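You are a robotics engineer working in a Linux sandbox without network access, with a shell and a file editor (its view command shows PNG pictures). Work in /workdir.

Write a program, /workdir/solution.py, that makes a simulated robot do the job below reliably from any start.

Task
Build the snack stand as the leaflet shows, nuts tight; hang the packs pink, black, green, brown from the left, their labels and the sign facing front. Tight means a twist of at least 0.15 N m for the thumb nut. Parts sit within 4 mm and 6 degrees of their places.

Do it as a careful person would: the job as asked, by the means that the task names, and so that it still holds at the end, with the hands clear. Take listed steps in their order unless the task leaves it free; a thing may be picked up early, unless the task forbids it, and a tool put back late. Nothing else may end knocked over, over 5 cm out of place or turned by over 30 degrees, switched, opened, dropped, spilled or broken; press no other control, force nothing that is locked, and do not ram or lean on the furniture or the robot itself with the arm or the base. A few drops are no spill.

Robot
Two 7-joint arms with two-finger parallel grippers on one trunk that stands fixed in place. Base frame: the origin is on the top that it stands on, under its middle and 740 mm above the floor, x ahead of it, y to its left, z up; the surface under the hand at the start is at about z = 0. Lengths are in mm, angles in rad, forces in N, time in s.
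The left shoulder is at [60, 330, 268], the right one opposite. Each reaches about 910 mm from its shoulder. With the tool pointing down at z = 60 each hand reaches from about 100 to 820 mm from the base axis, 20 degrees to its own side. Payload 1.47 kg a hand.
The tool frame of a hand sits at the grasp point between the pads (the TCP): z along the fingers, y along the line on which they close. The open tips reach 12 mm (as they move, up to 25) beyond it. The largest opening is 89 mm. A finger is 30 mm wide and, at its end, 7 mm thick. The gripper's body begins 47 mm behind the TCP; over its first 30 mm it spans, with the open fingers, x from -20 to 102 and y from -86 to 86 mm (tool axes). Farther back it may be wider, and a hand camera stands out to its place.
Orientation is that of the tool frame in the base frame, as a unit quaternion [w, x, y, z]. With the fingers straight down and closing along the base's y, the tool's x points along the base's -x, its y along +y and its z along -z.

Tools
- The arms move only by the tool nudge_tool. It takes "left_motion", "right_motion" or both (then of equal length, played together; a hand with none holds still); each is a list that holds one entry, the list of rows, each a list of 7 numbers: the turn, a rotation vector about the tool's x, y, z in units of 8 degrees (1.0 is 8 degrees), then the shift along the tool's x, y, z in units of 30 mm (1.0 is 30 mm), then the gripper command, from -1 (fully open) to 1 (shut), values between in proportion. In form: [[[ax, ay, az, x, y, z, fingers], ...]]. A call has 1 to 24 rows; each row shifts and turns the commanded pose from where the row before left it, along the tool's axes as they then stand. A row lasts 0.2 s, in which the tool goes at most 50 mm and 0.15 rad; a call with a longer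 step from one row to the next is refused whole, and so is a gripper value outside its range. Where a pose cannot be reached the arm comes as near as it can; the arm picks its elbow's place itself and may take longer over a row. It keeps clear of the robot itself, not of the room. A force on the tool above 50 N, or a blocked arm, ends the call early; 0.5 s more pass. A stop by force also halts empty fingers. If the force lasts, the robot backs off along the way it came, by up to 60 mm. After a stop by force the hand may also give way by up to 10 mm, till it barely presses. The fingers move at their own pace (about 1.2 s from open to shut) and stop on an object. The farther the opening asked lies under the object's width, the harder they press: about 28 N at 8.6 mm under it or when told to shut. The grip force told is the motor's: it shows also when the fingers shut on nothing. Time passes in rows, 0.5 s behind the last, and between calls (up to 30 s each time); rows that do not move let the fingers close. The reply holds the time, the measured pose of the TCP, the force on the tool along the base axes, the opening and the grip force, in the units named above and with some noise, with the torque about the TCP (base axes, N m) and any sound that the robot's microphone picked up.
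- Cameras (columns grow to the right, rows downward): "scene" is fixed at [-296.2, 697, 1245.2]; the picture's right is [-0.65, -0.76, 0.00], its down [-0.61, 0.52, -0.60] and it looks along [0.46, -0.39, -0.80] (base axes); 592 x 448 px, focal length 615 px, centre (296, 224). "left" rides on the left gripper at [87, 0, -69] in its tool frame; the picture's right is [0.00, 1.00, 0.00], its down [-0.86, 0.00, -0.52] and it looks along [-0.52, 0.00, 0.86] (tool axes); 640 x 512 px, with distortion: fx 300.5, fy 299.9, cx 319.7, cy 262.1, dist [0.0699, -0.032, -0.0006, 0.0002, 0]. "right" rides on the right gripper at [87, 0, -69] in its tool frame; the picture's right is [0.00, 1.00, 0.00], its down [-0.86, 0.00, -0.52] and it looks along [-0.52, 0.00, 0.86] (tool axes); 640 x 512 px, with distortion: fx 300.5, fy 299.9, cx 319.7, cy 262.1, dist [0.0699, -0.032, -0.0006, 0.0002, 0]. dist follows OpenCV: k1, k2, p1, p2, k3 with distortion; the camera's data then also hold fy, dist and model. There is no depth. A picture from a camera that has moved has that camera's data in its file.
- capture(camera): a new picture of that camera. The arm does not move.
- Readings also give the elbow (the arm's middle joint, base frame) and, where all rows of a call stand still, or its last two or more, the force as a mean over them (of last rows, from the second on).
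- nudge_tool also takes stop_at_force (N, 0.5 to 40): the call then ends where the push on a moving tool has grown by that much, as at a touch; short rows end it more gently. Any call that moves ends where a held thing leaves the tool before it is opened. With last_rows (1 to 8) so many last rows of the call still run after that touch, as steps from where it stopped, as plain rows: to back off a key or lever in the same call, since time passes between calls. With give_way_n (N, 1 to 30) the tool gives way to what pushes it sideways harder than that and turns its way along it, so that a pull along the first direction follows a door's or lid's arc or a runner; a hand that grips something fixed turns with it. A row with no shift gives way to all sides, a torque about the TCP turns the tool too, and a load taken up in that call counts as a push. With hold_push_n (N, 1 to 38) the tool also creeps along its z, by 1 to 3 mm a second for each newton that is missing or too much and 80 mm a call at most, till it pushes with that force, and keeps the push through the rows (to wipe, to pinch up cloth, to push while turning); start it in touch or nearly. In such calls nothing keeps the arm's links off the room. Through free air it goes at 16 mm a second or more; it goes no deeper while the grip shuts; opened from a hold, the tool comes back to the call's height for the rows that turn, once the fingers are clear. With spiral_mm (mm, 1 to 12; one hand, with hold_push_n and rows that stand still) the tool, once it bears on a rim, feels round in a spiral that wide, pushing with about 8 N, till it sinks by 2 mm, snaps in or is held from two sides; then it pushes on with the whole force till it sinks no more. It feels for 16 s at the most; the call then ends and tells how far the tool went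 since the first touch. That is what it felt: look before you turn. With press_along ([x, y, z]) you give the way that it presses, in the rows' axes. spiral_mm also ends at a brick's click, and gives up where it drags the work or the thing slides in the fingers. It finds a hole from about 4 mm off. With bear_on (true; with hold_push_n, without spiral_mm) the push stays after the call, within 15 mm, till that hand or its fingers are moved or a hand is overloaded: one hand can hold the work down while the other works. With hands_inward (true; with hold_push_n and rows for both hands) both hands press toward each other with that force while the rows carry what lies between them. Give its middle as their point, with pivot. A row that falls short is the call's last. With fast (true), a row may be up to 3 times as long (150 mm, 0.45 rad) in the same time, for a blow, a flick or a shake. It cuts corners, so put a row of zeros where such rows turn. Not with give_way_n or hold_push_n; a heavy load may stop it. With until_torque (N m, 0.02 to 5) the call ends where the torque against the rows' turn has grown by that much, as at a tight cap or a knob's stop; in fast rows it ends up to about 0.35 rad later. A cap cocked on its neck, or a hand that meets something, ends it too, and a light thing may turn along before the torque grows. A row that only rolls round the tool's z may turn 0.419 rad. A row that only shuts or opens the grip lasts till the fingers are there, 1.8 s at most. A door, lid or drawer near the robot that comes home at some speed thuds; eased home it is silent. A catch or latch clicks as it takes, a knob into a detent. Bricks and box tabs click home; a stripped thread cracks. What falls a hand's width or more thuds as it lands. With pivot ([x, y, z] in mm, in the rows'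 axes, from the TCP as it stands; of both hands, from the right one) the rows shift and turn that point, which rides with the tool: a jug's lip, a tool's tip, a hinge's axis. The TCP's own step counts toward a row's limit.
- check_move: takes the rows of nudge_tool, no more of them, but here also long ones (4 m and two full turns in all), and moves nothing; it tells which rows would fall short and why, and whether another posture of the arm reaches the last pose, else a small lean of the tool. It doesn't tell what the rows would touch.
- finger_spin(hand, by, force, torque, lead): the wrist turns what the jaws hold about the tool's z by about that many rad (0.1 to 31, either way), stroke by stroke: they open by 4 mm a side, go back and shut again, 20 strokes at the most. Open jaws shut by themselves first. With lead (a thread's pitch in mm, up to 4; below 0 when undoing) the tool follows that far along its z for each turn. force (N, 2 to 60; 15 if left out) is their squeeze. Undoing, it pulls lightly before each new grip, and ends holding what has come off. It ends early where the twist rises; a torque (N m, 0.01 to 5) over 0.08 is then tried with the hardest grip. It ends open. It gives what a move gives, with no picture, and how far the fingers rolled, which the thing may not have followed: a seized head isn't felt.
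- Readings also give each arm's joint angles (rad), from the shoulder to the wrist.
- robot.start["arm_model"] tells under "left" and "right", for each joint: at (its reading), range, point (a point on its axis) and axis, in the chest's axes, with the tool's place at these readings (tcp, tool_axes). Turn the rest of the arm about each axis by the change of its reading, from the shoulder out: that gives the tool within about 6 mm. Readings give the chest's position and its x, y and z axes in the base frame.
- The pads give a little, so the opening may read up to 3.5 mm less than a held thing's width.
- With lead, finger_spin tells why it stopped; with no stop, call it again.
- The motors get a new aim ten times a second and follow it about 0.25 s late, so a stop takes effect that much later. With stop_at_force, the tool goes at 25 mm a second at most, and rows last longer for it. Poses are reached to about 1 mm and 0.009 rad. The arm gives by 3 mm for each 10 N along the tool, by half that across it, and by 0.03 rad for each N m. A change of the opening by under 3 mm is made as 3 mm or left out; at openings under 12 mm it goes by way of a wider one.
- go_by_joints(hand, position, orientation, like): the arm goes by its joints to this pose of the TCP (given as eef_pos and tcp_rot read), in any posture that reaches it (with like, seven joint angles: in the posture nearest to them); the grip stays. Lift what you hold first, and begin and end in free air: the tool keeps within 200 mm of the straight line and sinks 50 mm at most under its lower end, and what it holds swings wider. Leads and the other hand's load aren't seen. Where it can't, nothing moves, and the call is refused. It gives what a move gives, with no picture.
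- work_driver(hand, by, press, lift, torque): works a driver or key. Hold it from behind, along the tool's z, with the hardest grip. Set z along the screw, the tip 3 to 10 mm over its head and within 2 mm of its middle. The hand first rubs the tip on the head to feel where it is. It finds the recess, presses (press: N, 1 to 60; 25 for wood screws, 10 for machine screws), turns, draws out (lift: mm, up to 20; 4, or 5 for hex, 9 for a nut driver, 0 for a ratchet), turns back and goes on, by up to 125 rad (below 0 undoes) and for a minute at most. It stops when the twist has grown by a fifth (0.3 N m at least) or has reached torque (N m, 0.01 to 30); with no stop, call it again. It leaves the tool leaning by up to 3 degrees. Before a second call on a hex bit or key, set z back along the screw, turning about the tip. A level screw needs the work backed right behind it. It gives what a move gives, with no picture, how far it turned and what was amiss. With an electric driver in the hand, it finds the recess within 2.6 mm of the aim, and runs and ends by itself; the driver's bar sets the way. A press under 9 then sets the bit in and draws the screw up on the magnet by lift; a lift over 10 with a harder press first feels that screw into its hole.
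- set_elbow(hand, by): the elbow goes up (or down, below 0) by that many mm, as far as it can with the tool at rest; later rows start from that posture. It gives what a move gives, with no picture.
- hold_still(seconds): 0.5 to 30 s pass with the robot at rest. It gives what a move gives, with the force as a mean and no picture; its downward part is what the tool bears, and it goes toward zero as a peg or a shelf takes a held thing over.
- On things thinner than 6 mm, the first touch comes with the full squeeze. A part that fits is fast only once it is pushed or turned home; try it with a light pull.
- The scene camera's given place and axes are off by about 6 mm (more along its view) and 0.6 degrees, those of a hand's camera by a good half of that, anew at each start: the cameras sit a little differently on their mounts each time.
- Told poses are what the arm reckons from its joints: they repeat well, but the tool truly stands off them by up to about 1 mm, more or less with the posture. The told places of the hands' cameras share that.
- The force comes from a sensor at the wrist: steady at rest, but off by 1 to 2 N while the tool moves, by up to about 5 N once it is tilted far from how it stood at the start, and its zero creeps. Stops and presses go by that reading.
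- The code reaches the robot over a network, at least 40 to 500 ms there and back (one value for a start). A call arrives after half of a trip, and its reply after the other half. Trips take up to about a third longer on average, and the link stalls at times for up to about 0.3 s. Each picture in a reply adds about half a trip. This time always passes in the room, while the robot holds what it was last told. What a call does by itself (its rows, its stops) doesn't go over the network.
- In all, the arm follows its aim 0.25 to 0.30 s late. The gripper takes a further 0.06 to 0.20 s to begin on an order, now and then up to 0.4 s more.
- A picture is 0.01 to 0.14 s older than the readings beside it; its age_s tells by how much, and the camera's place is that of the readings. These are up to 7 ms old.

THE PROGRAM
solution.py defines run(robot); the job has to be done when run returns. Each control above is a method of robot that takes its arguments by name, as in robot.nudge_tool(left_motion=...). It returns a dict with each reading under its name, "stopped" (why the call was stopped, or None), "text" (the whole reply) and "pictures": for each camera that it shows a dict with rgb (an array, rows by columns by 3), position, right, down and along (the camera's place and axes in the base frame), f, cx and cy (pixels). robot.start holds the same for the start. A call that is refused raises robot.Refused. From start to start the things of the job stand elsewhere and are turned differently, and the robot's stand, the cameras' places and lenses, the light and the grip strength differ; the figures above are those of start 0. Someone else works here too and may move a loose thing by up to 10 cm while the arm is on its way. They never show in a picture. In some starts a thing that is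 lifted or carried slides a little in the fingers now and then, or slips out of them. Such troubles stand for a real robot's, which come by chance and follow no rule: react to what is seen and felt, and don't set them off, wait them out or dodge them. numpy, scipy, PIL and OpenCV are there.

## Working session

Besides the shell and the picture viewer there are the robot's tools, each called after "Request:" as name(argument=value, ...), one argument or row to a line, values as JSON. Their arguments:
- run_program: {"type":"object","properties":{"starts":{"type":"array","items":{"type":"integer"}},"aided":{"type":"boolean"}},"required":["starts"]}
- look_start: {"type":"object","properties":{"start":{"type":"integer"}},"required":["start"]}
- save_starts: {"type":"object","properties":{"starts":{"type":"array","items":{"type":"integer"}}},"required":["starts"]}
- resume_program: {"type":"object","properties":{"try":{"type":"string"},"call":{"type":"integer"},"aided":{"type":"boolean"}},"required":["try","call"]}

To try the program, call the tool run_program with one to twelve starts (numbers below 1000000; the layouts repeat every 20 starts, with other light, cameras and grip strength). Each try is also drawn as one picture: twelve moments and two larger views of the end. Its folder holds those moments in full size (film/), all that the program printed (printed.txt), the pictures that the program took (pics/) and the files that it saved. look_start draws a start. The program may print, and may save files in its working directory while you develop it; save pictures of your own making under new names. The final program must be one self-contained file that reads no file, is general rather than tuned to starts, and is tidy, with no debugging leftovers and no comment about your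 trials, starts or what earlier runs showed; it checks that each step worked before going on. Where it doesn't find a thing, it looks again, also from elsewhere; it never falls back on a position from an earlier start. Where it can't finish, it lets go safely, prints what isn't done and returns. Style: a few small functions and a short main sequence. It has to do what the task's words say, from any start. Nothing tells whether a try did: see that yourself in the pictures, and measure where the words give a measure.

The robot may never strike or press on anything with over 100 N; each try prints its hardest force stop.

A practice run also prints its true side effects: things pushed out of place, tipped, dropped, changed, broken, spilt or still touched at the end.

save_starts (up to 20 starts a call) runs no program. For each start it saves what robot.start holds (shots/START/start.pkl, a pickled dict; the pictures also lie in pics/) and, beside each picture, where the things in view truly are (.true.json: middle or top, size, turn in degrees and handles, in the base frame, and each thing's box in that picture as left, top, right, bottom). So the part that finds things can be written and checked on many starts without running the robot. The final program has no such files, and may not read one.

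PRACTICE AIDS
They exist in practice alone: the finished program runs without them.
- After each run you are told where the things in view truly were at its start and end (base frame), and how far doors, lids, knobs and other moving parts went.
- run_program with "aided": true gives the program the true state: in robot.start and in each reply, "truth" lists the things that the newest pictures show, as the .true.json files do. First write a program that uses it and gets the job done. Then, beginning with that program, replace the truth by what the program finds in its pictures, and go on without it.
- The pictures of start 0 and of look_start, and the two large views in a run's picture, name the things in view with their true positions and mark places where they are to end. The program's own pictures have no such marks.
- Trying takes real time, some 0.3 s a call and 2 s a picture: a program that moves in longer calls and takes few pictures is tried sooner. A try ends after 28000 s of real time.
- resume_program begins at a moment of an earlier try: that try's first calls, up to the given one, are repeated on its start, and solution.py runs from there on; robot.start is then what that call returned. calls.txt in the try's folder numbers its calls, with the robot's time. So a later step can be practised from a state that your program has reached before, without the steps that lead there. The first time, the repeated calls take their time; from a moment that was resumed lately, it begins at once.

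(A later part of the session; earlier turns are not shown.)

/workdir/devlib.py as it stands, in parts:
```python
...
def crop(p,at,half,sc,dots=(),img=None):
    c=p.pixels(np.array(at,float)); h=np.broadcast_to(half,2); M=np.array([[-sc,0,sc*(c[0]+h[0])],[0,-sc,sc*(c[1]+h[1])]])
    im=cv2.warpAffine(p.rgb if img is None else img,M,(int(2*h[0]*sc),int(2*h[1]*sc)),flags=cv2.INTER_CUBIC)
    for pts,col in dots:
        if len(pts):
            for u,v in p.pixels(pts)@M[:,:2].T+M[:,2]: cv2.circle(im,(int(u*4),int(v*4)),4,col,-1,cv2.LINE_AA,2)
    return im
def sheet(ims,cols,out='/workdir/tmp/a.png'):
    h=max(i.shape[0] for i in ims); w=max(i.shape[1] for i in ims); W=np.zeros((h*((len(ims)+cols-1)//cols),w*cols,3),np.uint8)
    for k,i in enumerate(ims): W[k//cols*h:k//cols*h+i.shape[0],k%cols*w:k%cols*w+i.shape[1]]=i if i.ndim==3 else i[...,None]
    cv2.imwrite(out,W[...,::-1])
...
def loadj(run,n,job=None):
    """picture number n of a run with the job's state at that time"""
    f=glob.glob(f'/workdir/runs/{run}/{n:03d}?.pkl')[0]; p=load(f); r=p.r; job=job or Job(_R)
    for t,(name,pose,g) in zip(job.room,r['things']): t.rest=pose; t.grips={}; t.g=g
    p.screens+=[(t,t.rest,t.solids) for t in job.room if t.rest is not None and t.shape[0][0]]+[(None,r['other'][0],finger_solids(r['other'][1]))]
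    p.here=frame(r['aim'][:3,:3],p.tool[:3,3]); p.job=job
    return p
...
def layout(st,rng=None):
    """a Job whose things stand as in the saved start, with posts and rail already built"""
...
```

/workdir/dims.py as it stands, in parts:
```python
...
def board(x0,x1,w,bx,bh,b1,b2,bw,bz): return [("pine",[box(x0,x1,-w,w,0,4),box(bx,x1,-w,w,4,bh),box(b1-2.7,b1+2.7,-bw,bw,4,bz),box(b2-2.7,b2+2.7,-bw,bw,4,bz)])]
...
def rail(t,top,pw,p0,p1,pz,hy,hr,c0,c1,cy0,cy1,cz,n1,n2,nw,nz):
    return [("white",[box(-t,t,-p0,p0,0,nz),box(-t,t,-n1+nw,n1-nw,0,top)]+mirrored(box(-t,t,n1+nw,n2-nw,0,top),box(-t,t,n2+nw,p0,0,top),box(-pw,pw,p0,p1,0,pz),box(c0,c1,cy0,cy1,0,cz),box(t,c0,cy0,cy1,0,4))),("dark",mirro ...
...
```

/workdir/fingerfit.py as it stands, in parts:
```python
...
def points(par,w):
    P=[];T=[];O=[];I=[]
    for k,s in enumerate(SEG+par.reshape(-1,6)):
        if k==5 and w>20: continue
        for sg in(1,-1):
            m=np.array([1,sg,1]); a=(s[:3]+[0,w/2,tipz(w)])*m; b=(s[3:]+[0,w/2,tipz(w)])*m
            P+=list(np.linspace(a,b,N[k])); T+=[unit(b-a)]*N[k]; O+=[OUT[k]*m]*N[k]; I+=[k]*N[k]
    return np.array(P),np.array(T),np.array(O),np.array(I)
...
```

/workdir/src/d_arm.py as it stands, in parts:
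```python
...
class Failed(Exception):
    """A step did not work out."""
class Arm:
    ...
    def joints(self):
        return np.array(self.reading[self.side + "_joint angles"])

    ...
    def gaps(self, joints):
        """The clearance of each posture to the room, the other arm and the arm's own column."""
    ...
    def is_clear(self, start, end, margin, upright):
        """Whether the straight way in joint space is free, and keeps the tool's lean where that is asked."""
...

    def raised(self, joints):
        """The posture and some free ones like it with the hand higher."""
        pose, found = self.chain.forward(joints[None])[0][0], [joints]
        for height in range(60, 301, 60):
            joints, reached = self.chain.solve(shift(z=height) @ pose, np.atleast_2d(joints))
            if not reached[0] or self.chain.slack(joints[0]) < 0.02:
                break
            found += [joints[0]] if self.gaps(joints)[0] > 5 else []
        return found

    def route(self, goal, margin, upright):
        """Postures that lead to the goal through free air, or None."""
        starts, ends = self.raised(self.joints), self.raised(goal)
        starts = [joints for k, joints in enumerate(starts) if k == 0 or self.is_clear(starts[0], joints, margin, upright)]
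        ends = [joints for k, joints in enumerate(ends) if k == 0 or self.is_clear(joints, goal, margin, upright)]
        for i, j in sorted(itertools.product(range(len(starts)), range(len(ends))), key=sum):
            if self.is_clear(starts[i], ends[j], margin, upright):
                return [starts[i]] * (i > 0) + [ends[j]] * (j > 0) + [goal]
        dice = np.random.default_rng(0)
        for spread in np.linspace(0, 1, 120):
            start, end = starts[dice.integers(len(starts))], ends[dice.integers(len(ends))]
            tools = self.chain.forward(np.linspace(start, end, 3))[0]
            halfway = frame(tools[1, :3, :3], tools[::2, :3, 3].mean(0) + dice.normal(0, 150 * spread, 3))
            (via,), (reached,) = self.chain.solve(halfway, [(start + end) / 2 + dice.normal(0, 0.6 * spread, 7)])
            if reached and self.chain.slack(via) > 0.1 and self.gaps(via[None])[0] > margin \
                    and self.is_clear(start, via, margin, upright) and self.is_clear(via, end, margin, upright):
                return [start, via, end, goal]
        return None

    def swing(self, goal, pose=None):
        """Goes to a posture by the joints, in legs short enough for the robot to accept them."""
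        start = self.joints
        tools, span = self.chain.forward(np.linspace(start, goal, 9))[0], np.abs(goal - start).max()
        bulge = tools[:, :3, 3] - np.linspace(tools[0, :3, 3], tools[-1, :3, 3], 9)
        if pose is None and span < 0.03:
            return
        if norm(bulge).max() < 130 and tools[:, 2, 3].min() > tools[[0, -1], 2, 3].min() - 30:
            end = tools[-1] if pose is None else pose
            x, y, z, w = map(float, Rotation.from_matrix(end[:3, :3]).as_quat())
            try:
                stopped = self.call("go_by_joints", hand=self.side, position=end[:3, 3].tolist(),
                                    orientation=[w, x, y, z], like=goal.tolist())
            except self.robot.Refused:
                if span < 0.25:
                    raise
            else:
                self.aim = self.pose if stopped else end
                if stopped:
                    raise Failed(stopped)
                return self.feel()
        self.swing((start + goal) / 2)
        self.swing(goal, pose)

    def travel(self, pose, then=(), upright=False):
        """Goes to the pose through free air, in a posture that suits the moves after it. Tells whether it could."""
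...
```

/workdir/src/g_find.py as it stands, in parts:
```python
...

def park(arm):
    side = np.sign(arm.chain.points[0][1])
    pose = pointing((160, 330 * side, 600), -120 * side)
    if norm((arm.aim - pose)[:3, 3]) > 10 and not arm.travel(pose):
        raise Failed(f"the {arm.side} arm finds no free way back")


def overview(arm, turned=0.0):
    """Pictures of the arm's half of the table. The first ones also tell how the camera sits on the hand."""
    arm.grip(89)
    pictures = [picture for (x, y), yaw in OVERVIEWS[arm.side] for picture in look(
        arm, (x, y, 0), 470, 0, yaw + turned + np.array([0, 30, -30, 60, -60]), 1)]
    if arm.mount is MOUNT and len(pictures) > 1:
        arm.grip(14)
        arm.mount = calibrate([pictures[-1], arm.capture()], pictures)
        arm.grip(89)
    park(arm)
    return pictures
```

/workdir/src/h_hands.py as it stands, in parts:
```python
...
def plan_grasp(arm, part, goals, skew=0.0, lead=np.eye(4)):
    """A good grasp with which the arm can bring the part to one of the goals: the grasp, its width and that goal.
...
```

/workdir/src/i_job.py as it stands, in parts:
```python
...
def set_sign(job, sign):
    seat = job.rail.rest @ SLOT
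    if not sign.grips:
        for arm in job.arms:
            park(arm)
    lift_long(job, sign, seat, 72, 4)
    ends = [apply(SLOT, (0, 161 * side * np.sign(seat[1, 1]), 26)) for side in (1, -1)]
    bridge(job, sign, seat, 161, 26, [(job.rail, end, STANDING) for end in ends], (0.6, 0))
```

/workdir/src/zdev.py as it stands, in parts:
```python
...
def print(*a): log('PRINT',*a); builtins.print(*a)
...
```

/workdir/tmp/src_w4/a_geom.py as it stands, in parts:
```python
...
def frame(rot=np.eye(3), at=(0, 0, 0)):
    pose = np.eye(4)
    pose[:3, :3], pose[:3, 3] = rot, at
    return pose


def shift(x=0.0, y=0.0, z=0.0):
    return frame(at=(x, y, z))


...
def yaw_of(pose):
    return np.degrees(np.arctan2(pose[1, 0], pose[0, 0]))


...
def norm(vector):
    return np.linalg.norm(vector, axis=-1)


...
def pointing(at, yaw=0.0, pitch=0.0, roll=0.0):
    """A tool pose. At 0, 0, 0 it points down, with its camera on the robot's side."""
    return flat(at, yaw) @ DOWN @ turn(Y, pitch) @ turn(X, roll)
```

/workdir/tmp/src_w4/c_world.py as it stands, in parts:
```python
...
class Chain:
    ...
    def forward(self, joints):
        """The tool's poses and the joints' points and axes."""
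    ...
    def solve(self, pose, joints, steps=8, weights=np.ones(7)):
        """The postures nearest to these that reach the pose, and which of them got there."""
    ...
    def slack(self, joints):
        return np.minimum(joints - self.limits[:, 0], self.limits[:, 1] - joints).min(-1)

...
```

View /workdir/start0/pics/000_scene.png

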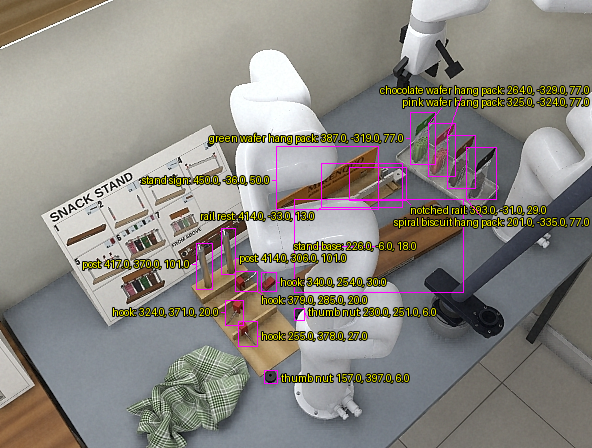

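```bash
cd /workdir && ls runs/029_start129 | head -30; ls runs/029_start129/film | head -20; ls runs/029_start129/*.png | grep -v "[0-9][lr].png"
```

```text
003l.pkl
003l.png
005l.pkl
005l.png
007l.pkl
007l.png
009l.pkl
009l.png
014r.pkl
014r.png
016r.pkl
016r.png
018r.pkl
018r.png
020r.pkl
020r.png
024r.pkl
024r.png
026r.pkl
026r.png
029l.pkl
029l.png
031l.pkl
031l.png
034l.pkl
034l.png
043l.pkl
043l.png
051l.pkl
051l.png
00_0s.png
01_21s.png
02_65s.png
03_94s.png
04_124s.png
05_174s.png
06_218s.png
07_313s.png
08_400s.png
09_508s.png
10_717s.png
11_755s.png
runs/029_start129/film.png
```

View /workdir/runs/029_start129/film.png

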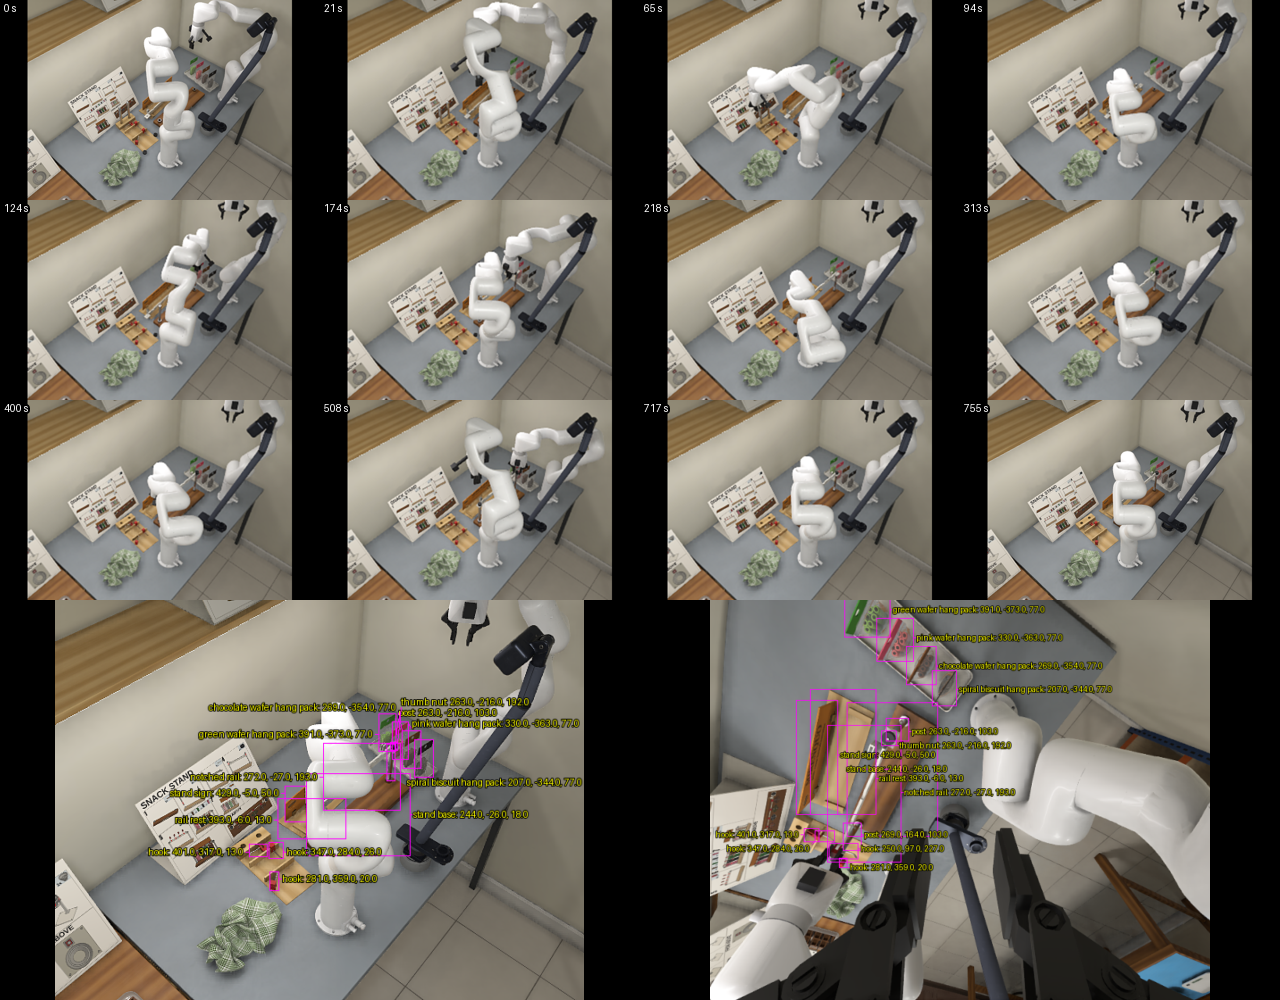

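```bash
cd /workdir && python - <<'E'
p='src/d_arm.py'; s=open(p).read()
a=s.index("    def raised(self, joints):"); b=s.index("    def swing")
s=s[:a]+'''    def raised(self, joints):
        """Some free postures like this one with the hand higher."""
        pose, found = self.chain.forward(joints[None])[0][0], []
        for height in range(60, 301, 60):
            (joints,), (reached,) = self.chain.solve(shift(z=height) @ pose, [joints])
            if not reached or self.chain.slack(joints) < 0.02:
                break
            found += [joints] if self.gaps(joints[None])[0] > 5 else []
        return found

    def route(self, goal, margin, upright):
        """Postures that lead to the goal through free air, or None. Ways are grown from both ends till two of them meet."""
        def clear(start, end):
            return self.is_clear(start, end, margin, upright)

        outward = [[self.joints]] + [[self.joints, up] for up in self.raised(self.joints) if clear(self.joints, up)]
        inward = [[goal]] + [[up, goal] for up in self.raised(goal) if clear(up, goal)]
        for i, j in sorted(np.ndindex(len(outward), len(inward)), key=sum):
            if clear(outward[i][-1], inward[j][0]):
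                return outward[i][1:] + inward[j]
        dice = np.random.default_rng(0)
        for spread in np.linspace(0.2, 1, 200):
            first, last = (ways[dice.integers(len(ways))] for ways in (outward, inward))
            via = first[-1] + dice.uniform() * (last[0] - first[-1])
            pose = frame(at=dice.normal(0, 110 * spread, 3)) @ self.chain.forward(via[None])[0][0]
            (via,), (reached,) = self.chain.solve(pose, [via + dice.normal(0, 0.4 * spread, 7)])
            if reached and self.chain.slack(via) > 0.1 and self.gaps(via[None])[0] > margin:
                there, onward = clear(first[-1], via), clear(via, last[0])
                if there and onward:
                    return first[1:] + [via] + last
                outward += [first + [via]] * there
                inward += [[via] + last] * onward
        return None

'''+s[b:]
open(p,'w').write(s)
p='src/g_find.py'; s=open(p).read()
a=s.index("def park(arm):"); b=s.index("def overview")
s=s[:a]+'''def park(*arms):
    """Takes arms out of the way. One that is hemmed in waits for the other."""
    def parked(arm):
        side = np.sign(arm.chain.points[0][1])
        pose = pointing((160, 330 * side, 600), -120 * side)
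        return norm((arm.aim - pose)[:3, 3]) < 10 or arm.travel(pose)

    for arm in arms:
        if not (parked(arm) or arm.other.asked > 0 and parked(arm.other) and parked(arm)):
            raise Failed(f"the {arm.side} arm finds no free way back")


'''+s[b:]
open(p,'w').write(s)
p='src/i_job.py'; s=open(p).read()
s=s.replace('''        for arm in job.arms:
            park(arm)
''','''        park(*job.arms)
''')
open(p,'w').write(s)
p='src/k_main.py'; s=open(p).read()
s=s.replace('''        for arm in job.arms:
            park(arm)
''','''        park(*job.arms)
''')
open(p,'w').write(s)
E
./dryall 11,12,13,14,15 | sed 's/ 2rail//g'
```

```text
0 11:L0 12:L-16 slack0.07 13:L0 14:L-0 15:L0 42base 16s
1 11:L0 12:L-0 slack0.06 13:L0 14:L-0 slack0.08 15:L0 42base 9s
2 11:L0 12:L0 13:L0 14:L-0 15:L0 42base 10s
3 11:L0 12:L0 slack0.08 13:L0 14:L-0 15:L0 42base 9s
4 11:L0 12:L0 13:L0 14:L-0 15:L0 42base 10s
5 11:L0 12:L-8 slack0.06 13:L0 14:L-0 15:L0 27side 14s
6 11:L0 12:L0 slack0.04 13:L0 14:L-0 15:L0 42base 13s
7 11:L0 12:L-8 slack0.05 13:L0 14:L-0 15:L0 35side 10s
8 11:L0 12:L0 13:L0 14:L-0 15:L0 42base 9s
9 11:L0 12:L-16 slack0.04 13:L0 14:L-0 15:L0 42base 10s
10 11:L0 12:L16 slack0.05 13:L0 14:L-0 slack0.08 15:L0 42base 11s
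11 11:L0 12:L0 slack0.08 13:L0 14:L-0 15:L0 42base 9s
12 11:L0 12:L0 slack0.04 13:L0 14:L-0 15:L0 12side 11s
13 11:L0 12:L-8 slack0.04 13:L0 14:L-0 15:L0 26side 12s
14 11:L0 12:L0 slack0.08 13:L0 14:L-0 15:L-0 42base 7s
15 11:L0 12:L-8 slack0.05 13:L0 14:L-0 15:L0 42base 8s
16 11:L0 12:L0 13:L0 14:L-0 15:L0 42base 9s
17 11:L0 12:L0 slack0.08 13:L0 14:L-0 15:L0 42base 9s
18 11:L0 13:L0 14:L-0 15:L0 42base 7s
19 11:L0 12:L0 slack0.06 13:L0 14:L-0 15:L0 7side 9s
```

```bash
cd /workdir && cp -r src tmp/src_w6a && (nohup ./dryall 3,4,7,8,9,10 > tmp/dry_small.txt 2>&1 &)
```

```text
(no output)
```

Request:
resume_program(
  try="029_start129",
  call=217,
  aided=true,
)

```text
start 129: the program ran to its end; ended at 2107 s after 750 calls; force stops 0; side effects: none; picture: runs/031_start129/film.png
truly, at the start (base frame, mm): stand base middle [244.0, -26.0, 18.0], turned -91.0 degrees; post middle [442.0, 338.0, 101.0], turned -96.0 degrees; post middle [435.0, 274.0, 101.0], turned -96.0 degrees; notched rail middle [372.0, -6.0, 29.0], turned -88.0 degrees; stand sign middle [429.0, -5.0, 50.0], turned -88.0 degrees; hook middle [281.0, 358.0, 20.0], turned 28.0 degrees; pink wafer hang pack middle [330.0, -363.0, 77.0], turned -99.0 degrees; hook middle [273.0, 291.0, 27.0], turned -96.0 degrees; spiral biscuit hang pack middle [207.0, -344.0, 77.0], turned -99.0 degrees; hook middle [402.0, 316.0, 13.0], turned -109.0 degrees; green wafer hang pack middle [391.0, -373.0, 77.0], turned -99.0 degrees; hook middle [348.0, 283.0, 26.0], turned -98.0 degrees; chocolate wafer hang pack middle [269.0, -354.0, 77.0], turned -99.0 degrees; thumb nut middle [190.0, 392.0, 8.0], turned 120.0 degrees; thumb nut middle [226.0, 253.0, 8.0], turned 44.0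 degrees; rail rest middle [393.0, -6.0, 13.0], turned -88.0 degrees
truly, at the end (base frame, mm): stand base middle [244.0, -26.0, 18.0], turned -91.0 degrees; post middle [270.0, 164.0, 103.0], turned 176.0 degrees; post middle [263.0, -216.0, 103.0], turned 172.0 degrees; notched rail middle [273.0, -27.0, 193.0], turned -91.0 degrees; stand sign middle [429.0, -5.0, 50.0], turned -88.0 degrees; hook middle [245.0, 17.0, 196.0], turned -91.0 degrees; pink wafer hang pack middle [330.0, -363.0, 77.0], turned -99.0 degrees; hook middle [247.0, 103.0, 196.0], turned -91.0 degrees; spiral biscuit hang pack middle [207.0, -344.0, 77.0], turned -99.0 degrees; hook middle [456.0, 319.0, 39.0], turned 174.0 degrees; green wafer hang pack middle [391.0, -373.0, 77.0], turned -99.0 degrees; hook middle [347.0, 283.0, 26.0], turned -96.0 degrees; chocolate wafer hang pack middle [269.0, -354.0, 77.0], turned -99.0 degrees; thumb nut middle [270.0, 164.0, 192.0], turned 127.0 degrees; thumb nut middle [263.0, -216.0, 192.0], turned 136.0 degrees; parts board middle [326.0, 318.0, 15.0], turned -96.0 degrees
hook: the hook can't be turned as needed
hook: the hook can't be turned as needed
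hook: the hook can't be turned as needed
hook: the hook can't be turned as needed
hook: the hook can't be turned as needed
hook: the hook can't be turned as needed
CRASH Failed('the hook could not be fitted')
```

```bash
cd /workdir && cat tmp/dry_small.txt && W=170 ./lg 031 | grep -v "go_by\|picture" | head -120
```

```text
0 3:L-0 1wall slack0.09 4:L8 1rail slack0.05 7:L0 3part slack0.06 8:L0 2part 9:L14 -2part 10:FAILED there is no room to grasp the hook 
    from [392. 302. 174.] [ 0.61 -0.59 -0.51  2.72 -0.41  0.84 -2.74] gap [42.] [] raised 5
    to [392. 302. 174.] z[ 0.15  0.   -0.99] postures 17 plain 17 choices 17 [ 0.61 -0.59 -0.51  2.72 -0.41  0.84 -2.74] [] raised 5 30s
1 3:L8 -1rail slack0.04 4:FAILED there is no free way for the thumb nut 
    from [201. 244. 115.] [-0.59 -1.46  1.01  2.94  0.91  1.77  2.71] gap [8.] [('walls', 10)] raised 5
    to [ 259. -287.  259.] z[ 0.03  0.21 -0.98] postures 0 plain 0 choices 0  4s
2 3:L-0 2part 4:L4 1part 7:L-0 0part 8:L0 3part 9:L0 3part 10:L9 1leaf 16s
3 3:L4 1part slack0.05 4:L0 2part slack0.05 7:L42 2wall 8:L0 3part 9:L0 2part 10:L0 2part 7s
4 3:L-0 1part slack0.04 4:L0 2part slack0.06 7:L-0 3rail 8:L-26 2wall 9:L0 4rail slack0.08 10:L0 3part 10s
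5 3:L15 1part slack0.07 4:L8 1part slack0.07 7:L45 -2part slack0.07 8:L0 3part slack0.05 9:L-0 2wall 10:L0 3part 29s
6 3:L4 1part slack0.06 4:L8 1part slack0.04 7:L0 2part slack0.06 8:L0 2part slack0.08 9:L0 3part 10:L0 2part 9s
7 3:L24 2part slack0.05 4:L-24 1rail slack0.05 7:L0 3part slack0.04 8:L0 2rail slack0.07 9:L0 3part 10:L-0 2leaf 11s
8 3:L-8 1part slack0.07 4:L4 1part slack0.04 7:L-0 -1part slack0.07 8:L0 2part 9:L0 2part 10:L0 2part 19s
9 3:L-15 -2part slack0.04 4:L4 1part slack0.07 7:L15 -1wall slack0.05 8:L0 2part slack0.04 9:FAILED there is no room to grasp the hook 
    from [415. 333. 166.] [ 0.81 -0.59 -0.81  2.65 -0.58  0.84 -2.71] gap [42.] [] raised 5
    to [415. 333. 166.] z[ 0.15  0.   -0.99] postures 15 plain 14 choices 14 [ 0.81 -0.59 -0.81  2.65 -0.58  0.84 -2.71] [] raised 5 10s
10 3:L8 -1rail slack0.08 4:L8 1part slack0.04 7:L0 2part slack0.04 8:L0 2part slack0.06 9:L0 2part 10:L0 2part 9s
11 3:L8 -1rail slack0.06 7:L-15 2rail slack0.05 8:L0 3part 9:L0 2part 10:L34 1wall 11s
12 3:L4 1part slack0.08 4:L4 1part slack0.06 7:L0 3part 8:L0 3part 9:L0 3part 10:L0 3part 7s
13 3:FAILED the left hand can't reach the thumb nut 
    from [238. 365. 204.] [-0.14 -0.64  0.02  2.64 -0.04  1.55 -0.12] gap [42.] [] raised 5
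    to [158. 365.  98.] z[-0.41  0.   -0.91] postures 11 plain 0 choices 0 [-65. -64. -66. -20. -14.  -2.  -2.  -2.  -2.  -2.  -2.] 2s
14 3:L8 1part slack0.06 4:L-8 1part slack0.07 7:L1 2rail slack0.04 8:L0 4rail 9:L42 2wall 10:L0 3part 14s
15 3:L10 1part slack0.06 4:L4 1part slack0.04 7:L0 2part slack0.04 8:L0 4part 9:L0 2part 10:L5 2part slack0.07 17s
16 3:L-0 2part slack0.07 4:L0 2part slack-9.00 7:L-0 3rail slack0.07 8:L0 2part 9:L0 2part 10:L0 2part 6s
17 3:L-0 1part slack0.06 4:L4 1part slack0.05 7:L-1 2rail 8:L0 2part 9:L0 2part 10:L-0 1leaf 12s
18 3:L0 2part 4:L4 1part slack0.04 7:L-30 2rail 8:L0 2part 9:L0 2part 10:L0 2part 9s
19 3:L12 2part slack0.08 4:L4 1part slack0.05 7:L-0 3rail slack0.06 8:L0 3part 9:L9 1part 10:L0 3part 9s
-- step 7 set_hook
 * hook spot 60 [295.5 289.4 9.8] y-6.4 z[0.006 0.005] 0.74
 * hook spot 60 [270.8 379.7 3.5] y117.7 z[0.004 -0.013] 0.65
 * plan [True, False, False] 0 14.6 [295.7 289.6 49.7] y83.6 z[-0.006 -0.005] [267.3 103. 219.7] y88.9 z[-0. -0.]
 #224 l nudge1 t635.7 p[295.5 289. 179.8] y0.2 z[0.156 0.002] w24.4/0 F[0.2 0.9 1.1] M[-0.13 0.04 -0.02] 
 * hook check [295.3 289.4 10.8] y-6.0 z[0.006 0.011] 0.7 [-0.157 -0.033 0.001 -0.319 -0.031 0.441]
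 #227 l nudge5 t644.1 p[295.6 289.9 74.1] y-96.0 z[-0.006 -0.011] w24.4/0 F[0.2 -0.1 1.] M[0.02 0.01 0.] saf6 
 #228 l nudge9 t646.7 p[295.4 289.8 49.1] y-96.0 z[-0.006 -0.011] w24.4/0 F[0.1 0.2 1.] M[-0.02 0. 0.] saf6 
 #229 l nudge1 t648.3 p[295.4 289.8 49.2] y-96.0 z[-0.006 -0.011] w14.8/28 F[0.2 0. 0.7] M[0. 0.01 0.] 
 #230 l nudge6 t650.3 p[295.6 289.8 73.] y-96.0 z[-0.005 -0.01] w14.8/28 F[0.2 0.5 1.] M[-0.06 0.02 0.] 
 #231 l nudge2 t651.5 p[294.7 290.1 114.7] y-95.9 z[-0.006 -0.011] w14.8/28 F[0.7 0.1 1.2] M[-0.01 0.08 0.01] 
 * hook in hand [266.8 77.9 219.8] y-1.1 z[0. -0.012] 0.59 [-0.29 0.048 -0.99 0.035 0.714 -0.005]
 * hook slid? [266.8 79.1 221.2] y-1.1 z[0.004 -0.018] 0.59 [0.749 0.176 -2.333 0.272 1.016 -0.038]
 * rail check [266.1 -26.2 178.4] y-1.5 z[0.002 0.001] 0.83 [1.303 -0.239 0.392 -0.035 0.088 -0.319]
 #236 l nudge2 t658.4 p[269.8 102.9 257.7] y-91.2 z[-0. -0.011] w14.8/28 F[0.1 0.5 0.7] M[-0.07 0.01 0.] 
 #237 l nudge24 t664.0 p[269. 102. 224.1] y-91.2 z[-0. -0.011] w14.8/28 F[0.4 0.3 0.9] M[-0.03 0.05 0.] saf3.5 
 * enter -2.9
 #238 l nudge1 t665.0 p[268.7 102.5 225.6] y-91.2 z[-0. -0.011] w14.8/28 F[0.1 0.7 0.5] M[-0.09 0.01 0.] 
 #239 l nudge10 t667.6 p[269.4 102.1 219.1] y-91.2 z[-0. -0.011] w14.8/28 F[0.1 -0.1 1.8] M[0.03 0.01 0.] saf3.5 stopped in row 9 (left hand): F
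 * enter 0.1
 #240 l nudge1 t668.8 p[269.4 102.1 219.] y-91.2 z[-0. -0.011] w24.0/0 F[0.2 -0.2 1.3] M[0.04 0.02 0.] 
 #241 l nudge5 t670.6 p[269.1 102.5 279.6] y-91.3 z[-0. -0.011] w24.0/0 F[0.5 0.3 0.8] M[-0.03 0.07 0.] 
 * hook check [268.6 103.1 182.5] y-1.8 z[0.025 -0.006] 0.71 [-0.749 0.393 1.445 0.348 1.357 -0.319]
== s8 after call 242 t670.6 cpu8
-- step 8 set_hook
 * hook spot 60 [383. 299.8 -10.9] y77.5 z[0.033 -0.072] 0.44
 * hook spot 0 [0. 0. 0.] y0.0 z[0. 0.] 0.0
 #250 l nudge1 t687.0 p[395.9 295.2 165.5] y0.2 z[0.156 -0.002] w88.8/0 F[0.4 0.2 0.8] M[-0.03 0.07 0.] 
 * round up [268. 383. 16.] 0.78
 * round up [398. 295. 15.] 0.5
 * round up [227. 53. 2.] 0.48
 * hook spot 60 [270.1 379.3 3.3] y118.1 z[-0. -0.006] 0.75
 * plan [True, False, False] 0 14.6 [270.1 379.1 43.] y-151.9 z[0. 0.006] [267.2 16.8 220.] y88.5 z[-0.002 -0.001]
 #264 l nudge1 t724.0 p[267.4 382.9 169.1] y25.0 z[0.143 0.064] w24.4/0 F[0.5 0.3 0.8] M[-0.06 0.08 0.] 
 * hook check [270.4 378.7 4.1] y117.8 z[0. 0.002] 0.61 [-0.64 0.103 0.006 0.231 0.348 -0.211]
 #267 l nudge6 t728.5 p[270. 378.4 67.7] y28.1 z[0. 0.] w24.4/0 F[0.6 0.7 1.5] M[-0.1 0.09 0.01] saf6 
 #268 l nudge9 t731.1 p[270.1 378.3 42.6] y28.1 z[0.002 -0.001] w24.4/0 F[0.2 0.4 1.6] M[-0.05 0.02 0.01] saf6 
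 #269 l nudge1 t732.5 p[270.2 378.5 42.6] y27.7 z[0.002 -0.001] w15.2/28 F[-0.1 0.2 1.3] M[-0.03 -0.02 0.01] 
 #270 l nudge6 t734.5 p[270.3 378.6 66.8] y27.7 z[0.002 -0.001] w15.2/28 F[0.2 0.5 0.3] M[-0.06 0.02 0.01] 
 #271 l nudge2 t735.7 p[269.9 378.1 114.3] y27.7 z[0.002 -0.001] w15.2/27 F[0.2 0.5 0.6] M[-0.06 0.01 0.01] 
 * hook in hand [266.5 -8.5 219.9] y-1.3 z[0.005 -0.001] 0.55 [-0.41 0.073 -0.86 0.2 0.108 -0.182]
 * hook slid? [266.5 -8.4 219.9] y-1.2 z[0.006 -0.] 0.54 [-0.354 0.119 -0.833 0.281 0.052 -0.227]
 * rail check [266. -25.4 178.3] y-1.5 z[0.006 0.] 0.89 [-0.074 0.842 -0.057 0.002 0.238 -0.023]
 #276 l nudge2 t746.5 p[267.4 17.6 257.9] y-91.5 z[-0.001 -0.001] w15.2/28 F[0.4 -0.2 1.] M[0.04 0.03 0.01] 
 #277 l nudge23 t751.9 p[267.7 17.9 225.6] y-91.5 z[-0.001 0.001] w15.2/28 F[-0.3 0.5 0.8] M[-0.07 -0.06 0.01] saf3.5 
 * enter -1.53
 #278 l nudge1 t752.8 p[267.9 17.9 228.2] y-91.5 z[-0.001 -0.001] w15.2/28 F[-0.3 0.6 0.9] M[-0.09 -0.06 0.01] 
 #279 l nudge10 t755.1 p[267.7 17.7 225.5] y-91.5 z[-0.001 0.001] w15.2/28 F[-0.2 0.8 1.4] M[-0.1 -0.05 0.01] saf3.5 stopped in row 7 (left hand): F
 * enter 6.37
 #280 l nudge1 t756.1 p[267.5 17.9 228.5] y-91.5 z[-0.001 -0.001] w14.8/28 F[0.1 0.3 1.] M[-0.05 0.01 0.01] 
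 #281 l nudge1 t757.0 p[266.7 17.2 228.5] y-91.5 z[-0.001 0.001] w14.8/28 F[0. 0.4 1.2] M[-0.06 -0.02 0.] 
 #282 l nudge12 t760.5 p[267.4 16.6 219.5] y-91.5 z[-0.001 0.001] w14.8/28 F[-0.1 0.3 1.4] M[-0.01 -0.02 0.01] saf3.5 stopped in row 12 (left hand): F
 * enter 0.37
 #283 l nudge1 t761.7 p[267.4 16.6 219.4] y-91.5 z[-0.001 0.001] w24.0/0 F[-0.3 -0.2 1.] M[0.03 -0.06 0.01] 
 #284 l nudge5 t763.5 p[267.1 16.7 279.6] y-91.5 z[-0.001 -0.001] w24.0/0 F[0.3 0.8 0.6] M[-0.11 0.03 0.] 
 * hook check [266.7 17.3 183.2] y-2.1 z[0.018 0.005] 0.73 [-0.41 -0.251 2.141 -0.271 0.689 -0.58]
== s9 after call 285 t763.5 cpu25
-- step 9 set_hook
 * hook spot 60 [380.5 296.8 -9.6] y75.9 z[0.118 0.034] 0.41
 * hook spot 0 [0. 0. 0.] y0.0 z[0. 0.] 0.0
 #292 l nudge1 t778.1 p[396.9 294.8 168.7] y0.1 z[0.156 0.002] w88.8/0 F[0.2 0.7 1.2] M[-0.12 0.04 -0.01] 
 * round up [227. 53. 3.] 0.45
 * round up [399. 295. 5.] 0.3
 * hook spot 0 [0. 0. 0.] y0.0 z[0. 0.] 0.0
 * hook spot 0 [0. 0. 0.] y0.0 z[0. 0.] 0.0
 #305 l nudge1 t811.1 p[193. 125.1 196.4] y-64.7 z[0.169 -0.367] w88.8/0 F[-0.2 0.7 1.2] M[-0.03 -0.04 0.] 
 #313 r nudge1 t833.5 p[160.1 -330. 600.1] y119.9 z[0.001 0.002] w88.8/0 F[-0.1 -0.1 -0.5] M[0.02 -0.03 0.] 
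 * round up [395. 295. 7.] 0.61
 * round up [228. 62. 9.] 0.23
 * hook spot 60 [410.4 290. 14.8] y-105.6 z[-0.962 0.262] 0.64
 * plan [False, False, True] -7 14.6 [392.7 297.5 41.8] y-15.2 z[0.051 -0.109] [437.1 308.1 72.3] y-66.1 z[-0. -0.]
 #330 l nudge1 t874.7 p[394.3 293.8 160.5] y50.2 z[0.099 0.117] w24.0/0 F[0.3 -0.1 0.6] M[0. 0.05 0.02] 
 * hook check [412.1 290. 15.3] y-104.1 z[-0.969 0.236] 0.73 [-0.491 -0.123 -1.56 -0.022 1.55 0.695]
 #333 l nudge7 t880.5 p[394. 297.4 66.7] y173.0 z[0.048 -0.121] w24.0/0 F[0.1 0.1 1.1] M[0.01 0. 0.01] saf6 
 #334 l nudge9 t883.1 p[393.8 297.4 41.2] y173.0 z[0.048 -0.121] w24.0/0 F[0.1 0.1 1.1] M[0.01 0. 0.01] saf6 
 #335 l nudge1 t884.7 p[394. 297.5 41.4] y173.1 z[0.048 -0.121] w15.2/28 F[0.4 0.3 1.3] M[-0.02 0.04 0.] 
 #336 l nudge6 t886.6 p[393.3 297.2 65.3] y173.0 z[0.048 -0.121] w15.2/28 F[-0.1 -0.2 0.5] M[0.03 -0.03 0.01] 
 #337 l nudge2 t888.0 p[392.3 297.3 115.3] y173.1 z[0.048 -0.121] w15.2/27 F[0.3 0.7 0.7] M[-0.08 0.03 0.] 
 * hook in hand [434.6 315.4 83.3] y-155.8 z[-0.409 0.912] 0.37 [-0.264 -0.22 -0.899 0.622 1.076 -0.261]
 * hook slid? [433.8 318.9 75.3] y-153.6 z[-0.442 0.873] 0.44 [2.891 0.445 3.969 1.992 -11.889 -2.707]
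 #340 l nudge2 t892.4 p[436.7 307.3 86.7] y113.7 z[-0.015 0.017] w15.2/28 F[-0.1 0.5 0.8] M[-0.08 -0.03 0.01] 
 #341 l nudge17 t896.5 p[436.7 307.9 69.7] y113.7 z[-0.016 0.015] w15.2/28 F[0.5 -0.3 0.9] M[0.04 0.05 0.01] saf2.5 
 #342 l nudge1 t897.9 p[436.6 307.9 69.6] y113.7 z[-0.016 0.015] w24.4/0 F[0.4 0. 1.1] M[0.01 0.04 0.01] 
 #343 l nudge6 t899.9 p[436.4 307.9 129.7] y113.7 z[-0.016 0.015] w24.4/0 F[0.3 0.1 1.] M[-0.01 0.03 0.01] 
 * hook spot 60 [442.1 293.4 39.4] y-157.2 z[-0.388 0.921] 0.86
 * plan [False, False, True] 0 14.6 [430.6 321.2 63.1] y-67.2 z[0.007 -0.042] [432.2 319.1 70.8] y-66.1 z[-0. -0.]
 #350 l nudge1 t915.6 p[437. 306.8 196.] y0.1 z[0.156 0.002] w24.4/0 F[-0.3 0.1 1.2] M[-0.02 -0.03 0.01] 
 * hook check [442.1 294.1 38.] y-156.6 z[-0.398 0.916] 0.64 [-0.27 0.089 0.627 0.219 0.611 -0.394]
 #353 l nudge5 t920.6 p[429.9 321.8 88.] y113.5 z[0.018 -0.043] w24.4/0 F[0.2 0.6 0.9] M[-0.08 0.01 0.01] saf6 
 #354 l nudge9 t923.1 p[430.4 321.4 63.3] y113.5 z[0.018 -0.043] w24.4/0 F[0.6 0.7 0.8] M[-0.09 0.07 0.01] saf6 
 #355 l nudge1 t924.5 p[430.2 321.4 63.2] y113.5 z[0.018 -0.043] w14.8/28 F[0.6 0.6 1.] M[-0.08 0.08 0.01] 
 #356 l nudge7 t926.7 p[430. 321.5 86.6] y113.5 z[0.018 -0.043] w14.8/28 F[-0.1 0.9 1.] M[-0.13 -0.03 0.01] 
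 #357 l nudge1 t927.7 p[430. 320.6 116.8] y113.5 z[0.018 -0.043] w14.8/28 F[0.5 0.4 1.2] M[-0.05 0.07 0.01] 
 * hook in hand [433.9 314.2 83.5] y-156.7 z[-0.396 0.918] 0.53 [0.7 -0.185 -0.656 0.025 1.001 0.593]
 * hook slid? [434.8 312.7 84.2] y-156.1 z[-0.405 0.911] 0.63 [5.092 0.332 -4.063 0.894 -4.552 -0.047]
 #360 l nudge2 t930.9 p[430.5 323.4 81.5] y114.0 z[0.019 -0.074] w14.8/28 F[0. 0.1 1.] M[-0.01 -0.01 0.01] 
 #361 l nudge17 t935.1 p[430.3 323.6 63.8] y113.9 z[0.019 -0.074] w14.8/28 F[0.4 0.3 1.] M[-0.03 0.05 0.01] saf2.5 
 #362 l nudge1 t936.4 p[430. 323.5 63.8] y113.9 z[0.019 -0.074] w24.4/0 F[0.6 0.7 1.] M[-0.09 0.08 0.01] 
 #363 l nudge6 t938.4 p[429.6 323.5 124.7] y114.0 z[0.019 -0.074] w24.4/0 F[0.4 0.9 1.] M[-0.13 0.05 0.] 
 * hook spot 60 [441.9 294.9 39.5] y-156.3 z[-0.403 0.915] 0.83
 * plan [False, False, True] 0 14.6 [430. 322.4 63.2] y113.8 z[0.01 -0.036] [432.2 319.1 70.8] y113.9 z[-0. -0.]
 #370 l nudge1 t954.1 p[437.1 306.6 195.1] y-0.0 z[0.154 0.002] w24.4/0 F[0.5 0.2 0.8] M[-0.04 0.09 0.01] 
 * hook check [442.7 293.5 37.9] y-156.9 z[-0.392 0.919] 0.68 [-0.161 0.029 -1.533 0.297 -0.631 -0.689]
 #373 l nudge5 t962.5 p[430.9 320.8 87.8] y-66.8 z[0.02 -0.032] w24.4/0 F[0.4 0.4 1.] M[-0.05 0.05 0.01] saf6 
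 #374 l nudge9 t965.1 p[430.7 321.3 62.6] y-66.8 z[0.021 -0.033] w24.4/0 F[0.4 0.4 1.4] M[-0.06 0.06 0.01] saf6 
 #375 l nudge1 t966.4 p[430.8 321.3 62.7] y-66.8 z[0.021 -0.033] w15.2/28 F[0.6 0.6 1.3] M[-0.07 0.07 0.01] 
 #376 l nudge7 t968.6 p[430.3 321.4 86.4] y-66.8 z[0.021 -0.033] w15.2/28 F[0.1 0.1 0.9] M[0. 0. 0.01] 
 #377 l nudge2 t969.9 p[430.4 321.2 116.9] y-66.8 z[0.021 -0.033] w15.2/28 F[0.2 0.2 1.] M[-0.01 0.02 0.01] 
 * hook in hand [454.3 270.3 82.8] y-156.0 z[-0.407 0.913] 0.6 [0.067 0.002 -0.995 -0.032 1.036 -0.104]
 * hook slid? [453.5 272. 84.] y-155.8 z[-0.409 0.91] 0.59 [0.565 -0.17 -3.585 -0.029 3.851 -0.328]
 #380 l nudge2 t973.4 p[432.4 319.8 85.3] y-66.0 z[0.009 -0.02] w15.2/28 F[0.1 0.1 0.6] M[-0.01 0. 0.02] 
 #381 l nudge17 t977.6 p[432.1 318.8 68.] y-66.1 z[0.007 -0.019] w14.8/28 F[0.3 0.1 1.3] M[0. 0.04 0.01] saf2.5 
 #382 l nudge1 t978.8 p[432.2 318.8 68.] y-66.1 z[0.007 -0.019] w24.4/0 F[0.3 -0.1 1.6] M[0.02 0.03 0.01] 
 #383 l nudge6 t980.7 p[431.9 318.7 127.8] y-66.0 z[0.008 -0.017] w24.4/0 F[0.2 0.3 1.] M[-0.03 0.03 0.] 
 * hook spot 60 [442.6 292.3 39.4] y-157.1 z[-0.389 0.921] 0.85
 * plan [False, False, True] 0 14.6 [431.2 319.8 63.3] y-67.1 z[0.007 -0.03] [432.2 319.1 70.8] y-66.1 z[-0. -0.]
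 #390 l nudge1 t994.2 p[436.6 306.6 196.] y-0.0 z[0.156 0.002] w24.4/0 F[0.3 0.7 1.4] M[-0.1 0.07 0.] 
 * hook check [442.8 292.5 37.8] y-156.6 z[-0.396 0.917] 0.65 [-0.201 0.059 0.13 0.199 0.443 -0.182]
 #393 l nudge5 t999.1 p[431.1 320.2 88.2] y113.4 z[0.012 -0.037] w24.4/0 F[0.3 0.3 1.3] M[-0.03 0.03 0.01] saf6 
 #394 l nudge9 t1001.7 p[430.9 319.8 63.1] y113.4 z[0.012 -0.037] w24.4/0 F[0.3 0.6 1.5] M[-0.08 0.04 0.01] saf6 
```

```bash
cd /workdir
ls runs/031_start129/*.png | sed 's/.*\///' | head -40 | tr '\n' ' '; cat > tmp/t1.py <<'E'
from devlib import *
ims=[]
for n in (244,246,248):
    try: p=loadj('031_start129',n)
    except IndexError: continue
    ims.append(crop(p,(385,290,15),70,3))
for n in (252,254,256):
    try: p=loadj('031_start129',n)
    except IndexError: continue
    ims.append(crop(p,(385,290,15),35,6))
sheet(ims,3)
E
./py tmp/t1.py
```

```text
219l.png 221l.png 223l.png 226l.png 235l.png 242l.png 245l.png 247l.png 249l.png 252l.png 254l.png 256l.png 259l.png 261l.png 263l.png 266l.png 275l.png 285l.png 287l.png 289l.png 291l.png 294l.png 296l.png 298l.png 304l.png 307l.png 309l.png 311l.png 317r.png 320r.png 322r.png 325l.png 327l.png 329l.png 332l.png 339l.png 345l.png 347l.png 349l.png 352l.png 
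```

```bash
cd /workdir && cat > tmp/t1.py <<'E'
from devlib import *
ims=[]
for n in (245,247,249):
    p=loadj('031_start129',n); ims.append(crop(p,(385,290,15),70,3))
for n in (252,254,256):
    p=loadj('031_start129',n); ims.append(crop(p,(385,290,15),35,6))
sheet(ims,3)
E
./py tmp/t1.py
```

```text
(no output)
```

View /workdir/tmp/a.png

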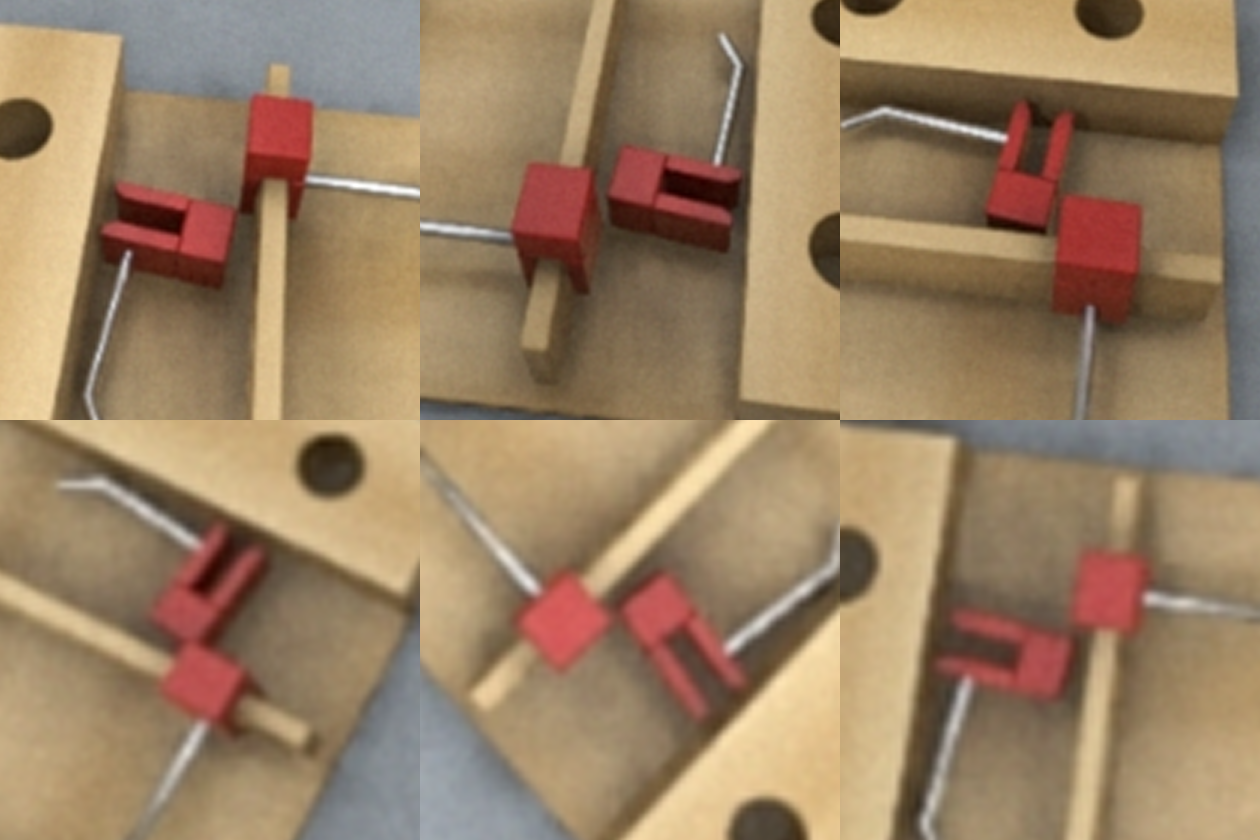

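```bash
cd /workdir && cat > tmp/t2.py <<'E'
from devlib import *
for st in map(int,sys.argv[1:]):
    job=layout(st,np.random.default_rng(1)); t0=time.time()
    for p,S in zip(job.nuts,job.posts): p.rest=S.rest@shift(z=180)
    for h,n in zip(job.hooks,NOTCHES): h.rest=job.rail.rest@n
    h=job.hooks[3]; seat=h.rest; out=[]
    for k in (1,2,3):
        row=''
        for lie in HOOK_LIES[k::5]:
            h.rest=job.board.rest@shift(z=36)@lie
            d=plan_grasp(job.left,h,[seat]); u=d or plan_grasp(job.left,h,[job.board.rest@shift(z=36)@l for l in HOOK_LIES[::5]])
            row+='D' if d else 'u' if u else '.'
        out.append(row)
    print(st,*out,round(yaw_of(job.board.rest)),f'{time.time()-t0:.0f}s',flush=True)
print([HOOK_LIES[k][:3,2].round() for k in (1,2,3)])
E
export OMP_NUM_THREADS=1; ./py tmp/t2.py 9 0 5 > tmp/o1 & ./py tmp/t2.py 14 2 17 > tmp/o2; wait; cat tmp/o1 tmp/o2
```

```text
Still running in the background as job /tmp/bash_jobs.1000/a89e17bcc720 (pid 6670).
```

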